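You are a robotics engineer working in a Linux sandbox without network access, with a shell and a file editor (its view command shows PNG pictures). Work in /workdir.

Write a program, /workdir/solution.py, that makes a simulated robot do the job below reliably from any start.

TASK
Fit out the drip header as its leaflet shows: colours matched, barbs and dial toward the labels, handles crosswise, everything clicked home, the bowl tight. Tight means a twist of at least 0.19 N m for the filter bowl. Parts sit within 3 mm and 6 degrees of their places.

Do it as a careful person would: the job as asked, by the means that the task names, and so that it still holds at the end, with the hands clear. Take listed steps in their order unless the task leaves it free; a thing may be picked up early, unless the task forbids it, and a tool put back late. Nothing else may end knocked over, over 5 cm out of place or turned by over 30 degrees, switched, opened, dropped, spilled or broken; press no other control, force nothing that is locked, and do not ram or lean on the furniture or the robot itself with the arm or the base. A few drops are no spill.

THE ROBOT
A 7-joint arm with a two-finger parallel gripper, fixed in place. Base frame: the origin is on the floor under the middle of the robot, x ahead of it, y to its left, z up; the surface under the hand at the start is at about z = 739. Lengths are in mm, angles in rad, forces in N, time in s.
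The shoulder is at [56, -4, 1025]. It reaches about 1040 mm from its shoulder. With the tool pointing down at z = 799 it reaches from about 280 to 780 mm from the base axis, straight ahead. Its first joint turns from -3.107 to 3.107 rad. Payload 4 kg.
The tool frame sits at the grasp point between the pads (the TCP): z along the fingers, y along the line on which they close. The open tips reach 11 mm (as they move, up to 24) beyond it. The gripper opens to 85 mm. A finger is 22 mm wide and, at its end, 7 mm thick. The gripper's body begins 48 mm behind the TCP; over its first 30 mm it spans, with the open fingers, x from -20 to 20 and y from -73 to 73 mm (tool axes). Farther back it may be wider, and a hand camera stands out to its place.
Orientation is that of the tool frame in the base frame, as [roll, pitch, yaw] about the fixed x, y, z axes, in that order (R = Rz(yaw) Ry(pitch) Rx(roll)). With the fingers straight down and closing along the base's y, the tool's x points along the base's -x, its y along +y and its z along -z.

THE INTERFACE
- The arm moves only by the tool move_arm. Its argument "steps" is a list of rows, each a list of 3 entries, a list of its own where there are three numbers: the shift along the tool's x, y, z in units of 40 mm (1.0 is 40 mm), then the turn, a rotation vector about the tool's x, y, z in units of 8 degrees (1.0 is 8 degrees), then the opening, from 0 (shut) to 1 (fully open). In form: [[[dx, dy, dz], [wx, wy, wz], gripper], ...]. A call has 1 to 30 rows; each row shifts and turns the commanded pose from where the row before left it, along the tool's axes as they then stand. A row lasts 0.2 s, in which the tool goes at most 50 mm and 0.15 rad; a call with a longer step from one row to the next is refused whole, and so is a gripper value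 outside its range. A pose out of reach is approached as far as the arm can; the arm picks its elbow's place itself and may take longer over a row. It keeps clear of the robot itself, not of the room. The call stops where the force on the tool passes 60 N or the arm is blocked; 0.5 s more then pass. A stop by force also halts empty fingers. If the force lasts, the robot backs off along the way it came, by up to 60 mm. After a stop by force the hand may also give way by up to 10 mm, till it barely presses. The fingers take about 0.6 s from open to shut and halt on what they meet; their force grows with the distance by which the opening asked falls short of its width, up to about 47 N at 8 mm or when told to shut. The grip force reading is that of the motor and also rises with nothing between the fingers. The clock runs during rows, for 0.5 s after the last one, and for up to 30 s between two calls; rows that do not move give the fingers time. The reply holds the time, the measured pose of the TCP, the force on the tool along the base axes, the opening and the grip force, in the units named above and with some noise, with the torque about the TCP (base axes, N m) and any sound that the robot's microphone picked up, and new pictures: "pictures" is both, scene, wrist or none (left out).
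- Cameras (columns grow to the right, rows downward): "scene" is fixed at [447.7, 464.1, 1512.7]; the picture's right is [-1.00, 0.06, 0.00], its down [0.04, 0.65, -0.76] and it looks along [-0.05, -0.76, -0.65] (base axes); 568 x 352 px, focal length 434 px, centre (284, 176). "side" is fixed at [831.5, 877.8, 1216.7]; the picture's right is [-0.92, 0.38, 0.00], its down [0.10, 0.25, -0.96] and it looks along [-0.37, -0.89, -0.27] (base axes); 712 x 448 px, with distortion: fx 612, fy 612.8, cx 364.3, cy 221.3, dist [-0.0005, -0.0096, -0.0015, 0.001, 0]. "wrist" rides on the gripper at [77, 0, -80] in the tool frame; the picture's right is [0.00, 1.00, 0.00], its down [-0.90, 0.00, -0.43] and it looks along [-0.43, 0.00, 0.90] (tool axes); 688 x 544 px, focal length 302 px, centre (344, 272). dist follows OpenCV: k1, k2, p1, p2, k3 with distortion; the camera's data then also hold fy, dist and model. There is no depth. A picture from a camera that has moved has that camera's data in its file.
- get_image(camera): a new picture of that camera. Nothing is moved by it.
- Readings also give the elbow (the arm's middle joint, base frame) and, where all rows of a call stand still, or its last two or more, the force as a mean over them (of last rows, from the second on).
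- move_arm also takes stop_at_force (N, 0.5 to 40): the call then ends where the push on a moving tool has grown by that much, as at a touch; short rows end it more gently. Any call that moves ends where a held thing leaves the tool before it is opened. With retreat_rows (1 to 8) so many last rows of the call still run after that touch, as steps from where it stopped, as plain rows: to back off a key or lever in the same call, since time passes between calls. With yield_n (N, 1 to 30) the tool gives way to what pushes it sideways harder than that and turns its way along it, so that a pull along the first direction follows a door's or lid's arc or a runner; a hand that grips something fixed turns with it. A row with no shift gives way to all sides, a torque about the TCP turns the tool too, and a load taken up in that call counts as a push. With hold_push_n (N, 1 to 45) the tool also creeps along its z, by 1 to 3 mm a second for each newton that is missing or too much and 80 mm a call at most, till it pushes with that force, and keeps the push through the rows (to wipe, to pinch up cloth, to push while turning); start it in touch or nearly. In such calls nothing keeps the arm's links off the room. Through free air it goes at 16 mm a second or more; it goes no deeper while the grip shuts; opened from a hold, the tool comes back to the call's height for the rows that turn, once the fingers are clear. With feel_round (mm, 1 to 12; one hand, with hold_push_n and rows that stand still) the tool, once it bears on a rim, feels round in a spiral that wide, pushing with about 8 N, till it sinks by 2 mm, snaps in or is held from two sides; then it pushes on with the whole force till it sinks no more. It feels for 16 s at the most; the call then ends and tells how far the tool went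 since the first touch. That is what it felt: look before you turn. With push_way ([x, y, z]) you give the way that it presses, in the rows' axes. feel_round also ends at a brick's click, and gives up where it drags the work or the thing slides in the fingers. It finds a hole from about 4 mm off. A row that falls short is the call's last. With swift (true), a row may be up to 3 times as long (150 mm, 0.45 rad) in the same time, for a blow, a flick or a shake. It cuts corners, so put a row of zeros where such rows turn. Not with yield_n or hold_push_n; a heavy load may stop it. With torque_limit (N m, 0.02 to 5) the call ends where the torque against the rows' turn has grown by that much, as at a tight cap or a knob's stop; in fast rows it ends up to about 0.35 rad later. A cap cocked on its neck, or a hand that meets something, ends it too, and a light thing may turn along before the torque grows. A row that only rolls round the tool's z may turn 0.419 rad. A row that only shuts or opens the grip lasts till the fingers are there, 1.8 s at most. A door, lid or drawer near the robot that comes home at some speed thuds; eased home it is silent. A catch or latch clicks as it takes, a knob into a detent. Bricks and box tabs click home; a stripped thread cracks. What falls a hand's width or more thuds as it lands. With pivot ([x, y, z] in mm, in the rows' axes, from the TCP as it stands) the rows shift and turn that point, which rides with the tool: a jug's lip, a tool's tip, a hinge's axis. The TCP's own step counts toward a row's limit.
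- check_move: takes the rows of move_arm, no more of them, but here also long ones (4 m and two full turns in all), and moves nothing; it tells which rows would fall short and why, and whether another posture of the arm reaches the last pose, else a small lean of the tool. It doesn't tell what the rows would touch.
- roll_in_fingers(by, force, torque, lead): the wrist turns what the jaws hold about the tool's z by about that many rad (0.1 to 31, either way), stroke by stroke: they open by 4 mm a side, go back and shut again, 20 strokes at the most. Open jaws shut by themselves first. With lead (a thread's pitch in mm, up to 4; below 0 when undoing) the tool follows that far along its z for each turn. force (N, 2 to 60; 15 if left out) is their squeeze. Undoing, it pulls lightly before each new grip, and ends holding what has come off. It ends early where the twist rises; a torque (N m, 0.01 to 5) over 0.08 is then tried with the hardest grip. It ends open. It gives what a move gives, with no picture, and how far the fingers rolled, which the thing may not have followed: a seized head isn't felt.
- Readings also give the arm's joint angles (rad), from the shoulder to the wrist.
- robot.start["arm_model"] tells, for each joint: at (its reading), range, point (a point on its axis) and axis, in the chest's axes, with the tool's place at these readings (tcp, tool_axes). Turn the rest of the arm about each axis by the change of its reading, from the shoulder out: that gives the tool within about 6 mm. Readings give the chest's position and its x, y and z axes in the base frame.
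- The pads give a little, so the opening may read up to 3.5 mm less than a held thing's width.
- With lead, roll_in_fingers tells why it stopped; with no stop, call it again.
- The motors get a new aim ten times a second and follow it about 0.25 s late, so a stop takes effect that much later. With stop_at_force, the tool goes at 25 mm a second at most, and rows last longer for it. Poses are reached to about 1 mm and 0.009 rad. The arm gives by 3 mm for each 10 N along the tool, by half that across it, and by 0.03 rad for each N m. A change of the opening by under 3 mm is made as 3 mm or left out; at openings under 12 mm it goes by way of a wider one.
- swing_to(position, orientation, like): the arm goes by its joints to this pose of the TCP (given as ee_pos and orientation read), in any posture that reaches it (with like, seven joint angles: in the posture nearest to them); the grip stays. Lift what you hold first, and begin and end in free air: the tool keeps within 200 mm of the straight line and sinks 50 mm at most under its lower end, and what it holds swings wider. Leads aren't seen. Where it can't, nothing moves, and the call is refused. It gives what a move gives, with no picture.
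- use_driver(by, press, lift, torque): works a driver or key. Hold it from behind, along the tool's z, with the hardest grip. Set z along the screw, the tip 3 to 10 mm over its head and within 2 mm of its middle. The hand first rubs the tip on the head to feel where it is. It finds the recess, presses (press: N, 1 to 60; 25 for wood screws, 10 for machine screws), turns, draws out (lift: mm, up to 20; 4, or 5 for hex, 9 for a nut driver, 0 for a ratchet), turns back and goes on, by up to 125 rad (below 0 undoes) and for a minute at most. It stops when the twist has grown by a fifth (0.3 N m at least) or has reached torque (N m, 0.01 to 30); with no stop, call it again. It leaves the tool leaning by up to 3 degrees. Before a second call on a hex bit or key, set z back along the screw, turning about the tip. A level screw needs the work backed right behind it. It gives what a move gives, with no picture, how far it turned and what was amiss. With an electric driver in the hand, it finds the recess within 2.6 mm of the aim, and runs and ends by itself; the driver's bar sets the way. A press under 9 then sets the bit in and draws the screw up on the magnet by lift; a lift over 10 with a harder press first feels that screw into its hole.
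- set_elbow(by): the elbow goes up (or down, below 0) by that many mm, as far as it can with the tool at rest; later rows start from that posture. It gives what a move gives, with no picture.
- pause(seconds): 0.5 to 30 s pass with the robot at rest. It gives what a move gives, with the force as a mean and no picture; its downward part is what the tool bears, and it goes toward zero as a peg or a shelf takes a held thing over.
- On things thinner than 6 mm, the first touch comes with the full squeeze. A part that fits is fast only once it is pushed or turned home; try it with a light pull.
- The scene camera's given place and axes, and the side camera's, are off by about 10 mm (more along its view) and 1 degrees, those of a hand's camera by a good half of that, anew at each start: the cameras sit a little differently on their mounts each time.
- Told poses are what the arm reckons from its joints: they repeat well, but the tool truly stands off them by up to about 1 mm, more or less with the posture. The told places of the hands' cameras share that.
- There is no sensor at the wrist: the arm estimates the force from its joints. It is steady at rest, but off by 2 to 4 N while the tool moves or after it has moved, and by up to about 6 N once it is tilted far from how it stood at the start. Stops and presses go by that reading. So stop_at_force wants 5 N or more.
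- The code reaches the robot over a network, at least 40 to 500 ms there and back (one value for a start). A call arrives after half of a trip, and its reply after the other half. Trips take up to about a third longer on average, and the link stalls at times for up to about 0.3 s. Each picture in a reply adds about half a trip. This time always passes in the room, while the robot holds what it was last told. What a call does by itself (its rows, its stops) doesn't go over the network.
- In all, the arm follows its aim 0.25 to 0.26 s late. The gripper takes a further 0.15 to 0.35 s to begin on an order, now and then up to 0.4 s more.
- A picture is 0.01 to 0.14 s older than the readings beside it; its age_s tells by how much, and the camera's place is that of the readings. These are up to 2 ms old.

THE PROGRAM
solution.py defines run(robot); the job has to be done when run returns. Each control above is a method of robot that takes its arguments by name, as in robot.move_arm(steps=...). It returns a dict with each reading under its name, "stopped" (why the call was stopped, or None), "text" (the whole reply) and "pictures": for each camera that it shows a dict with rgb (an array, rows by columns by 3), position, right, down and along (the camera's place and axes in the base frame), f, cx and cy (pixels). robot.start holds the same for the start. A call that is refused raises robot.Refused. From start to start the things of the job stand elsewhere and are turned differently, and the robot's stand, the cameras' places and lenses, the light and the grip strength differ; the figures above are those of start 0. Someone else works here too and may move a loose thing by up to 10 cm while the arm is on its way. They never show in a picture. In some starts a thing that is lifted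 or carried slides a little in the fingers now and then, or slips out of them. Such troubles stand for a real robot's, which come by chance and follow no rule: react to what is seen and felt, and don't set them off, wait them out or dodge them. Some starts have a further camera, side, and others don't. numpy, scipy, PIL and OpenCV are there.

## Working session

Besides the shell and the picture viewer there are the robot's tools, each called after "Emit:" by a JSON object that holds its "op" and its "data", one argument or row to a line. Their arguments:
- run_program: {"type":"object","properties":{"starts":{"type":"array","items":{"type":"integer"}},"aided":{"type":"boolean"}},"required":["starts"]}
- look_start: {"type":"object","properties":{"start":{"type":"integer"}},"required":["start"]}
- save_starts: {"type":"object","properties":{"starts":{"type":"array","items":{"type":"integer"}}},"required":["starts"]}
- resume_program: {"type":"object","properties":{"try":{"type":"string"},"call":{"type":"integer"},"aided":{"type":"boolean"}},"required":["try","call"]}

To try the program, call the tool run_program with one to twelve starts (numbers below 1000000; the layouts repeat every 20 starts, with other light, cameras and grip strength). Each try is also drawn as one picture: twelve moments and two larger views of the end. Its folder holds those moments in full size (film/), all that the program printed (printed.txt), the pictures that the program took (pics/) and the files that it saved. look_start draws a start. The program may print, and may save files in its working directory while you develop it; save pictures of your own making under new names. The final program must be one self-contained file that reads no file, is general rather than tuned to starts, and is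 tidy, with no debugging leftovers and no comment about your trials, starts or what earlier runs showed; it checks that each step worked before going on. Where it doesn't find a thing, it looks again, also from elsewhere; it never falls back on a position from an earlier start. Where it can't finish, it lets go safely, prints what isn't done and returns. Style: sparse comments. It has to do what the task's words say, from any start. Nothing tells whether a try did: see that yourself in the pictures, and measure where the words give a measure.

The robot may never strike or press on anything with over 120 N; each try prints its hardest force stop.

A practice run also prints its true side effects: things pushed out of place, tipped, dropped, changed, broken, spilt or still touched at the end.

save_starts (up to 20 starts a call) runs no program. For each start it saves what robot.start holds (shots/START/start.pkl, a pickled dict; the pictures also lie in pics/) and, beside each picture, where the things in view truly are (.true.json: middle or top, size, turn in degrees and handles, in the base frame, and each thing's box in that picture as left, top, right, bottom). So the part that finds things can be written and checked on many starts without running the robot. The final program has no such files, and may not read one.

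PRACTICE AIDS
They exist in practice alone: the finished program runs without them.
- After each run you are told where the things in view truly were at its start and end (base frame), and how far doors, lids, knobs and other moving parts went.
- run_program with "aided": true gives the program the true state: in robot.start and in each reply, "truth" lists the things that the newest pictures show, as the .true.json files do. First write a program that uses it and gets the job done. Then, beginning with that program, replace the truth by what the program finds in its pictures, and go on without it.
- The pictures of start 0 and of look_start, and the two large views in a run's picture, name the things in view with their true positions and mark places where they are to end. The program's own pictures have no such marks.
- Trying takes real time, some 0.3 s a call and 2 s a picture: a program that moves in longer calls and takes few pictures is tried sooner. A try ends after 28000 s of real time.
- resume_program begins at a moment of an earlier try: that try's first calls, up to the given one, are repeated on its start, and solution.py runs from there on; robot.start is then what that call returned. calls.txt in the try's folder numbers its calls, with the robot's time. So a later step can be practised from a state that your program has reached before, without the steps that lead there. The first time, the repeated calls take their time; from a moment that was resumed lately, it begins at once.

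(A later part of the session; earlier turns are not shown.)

View /tmp/hidden_cartridges.png

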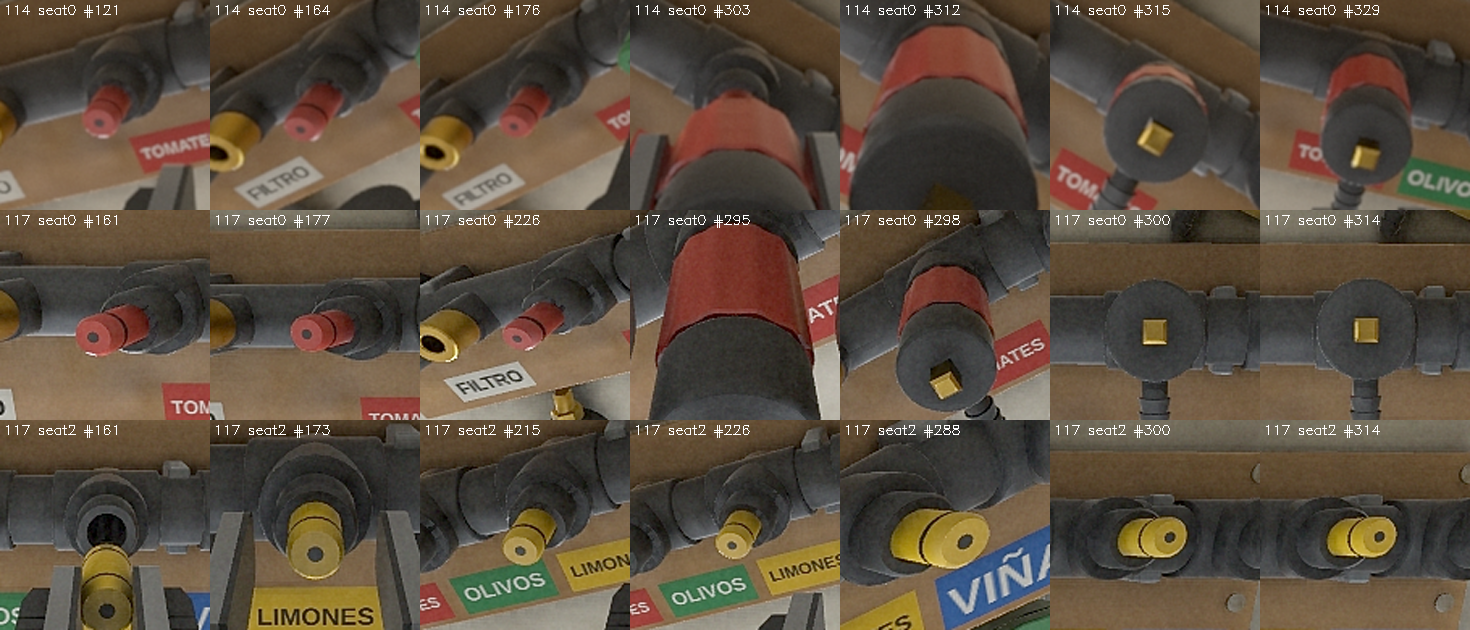

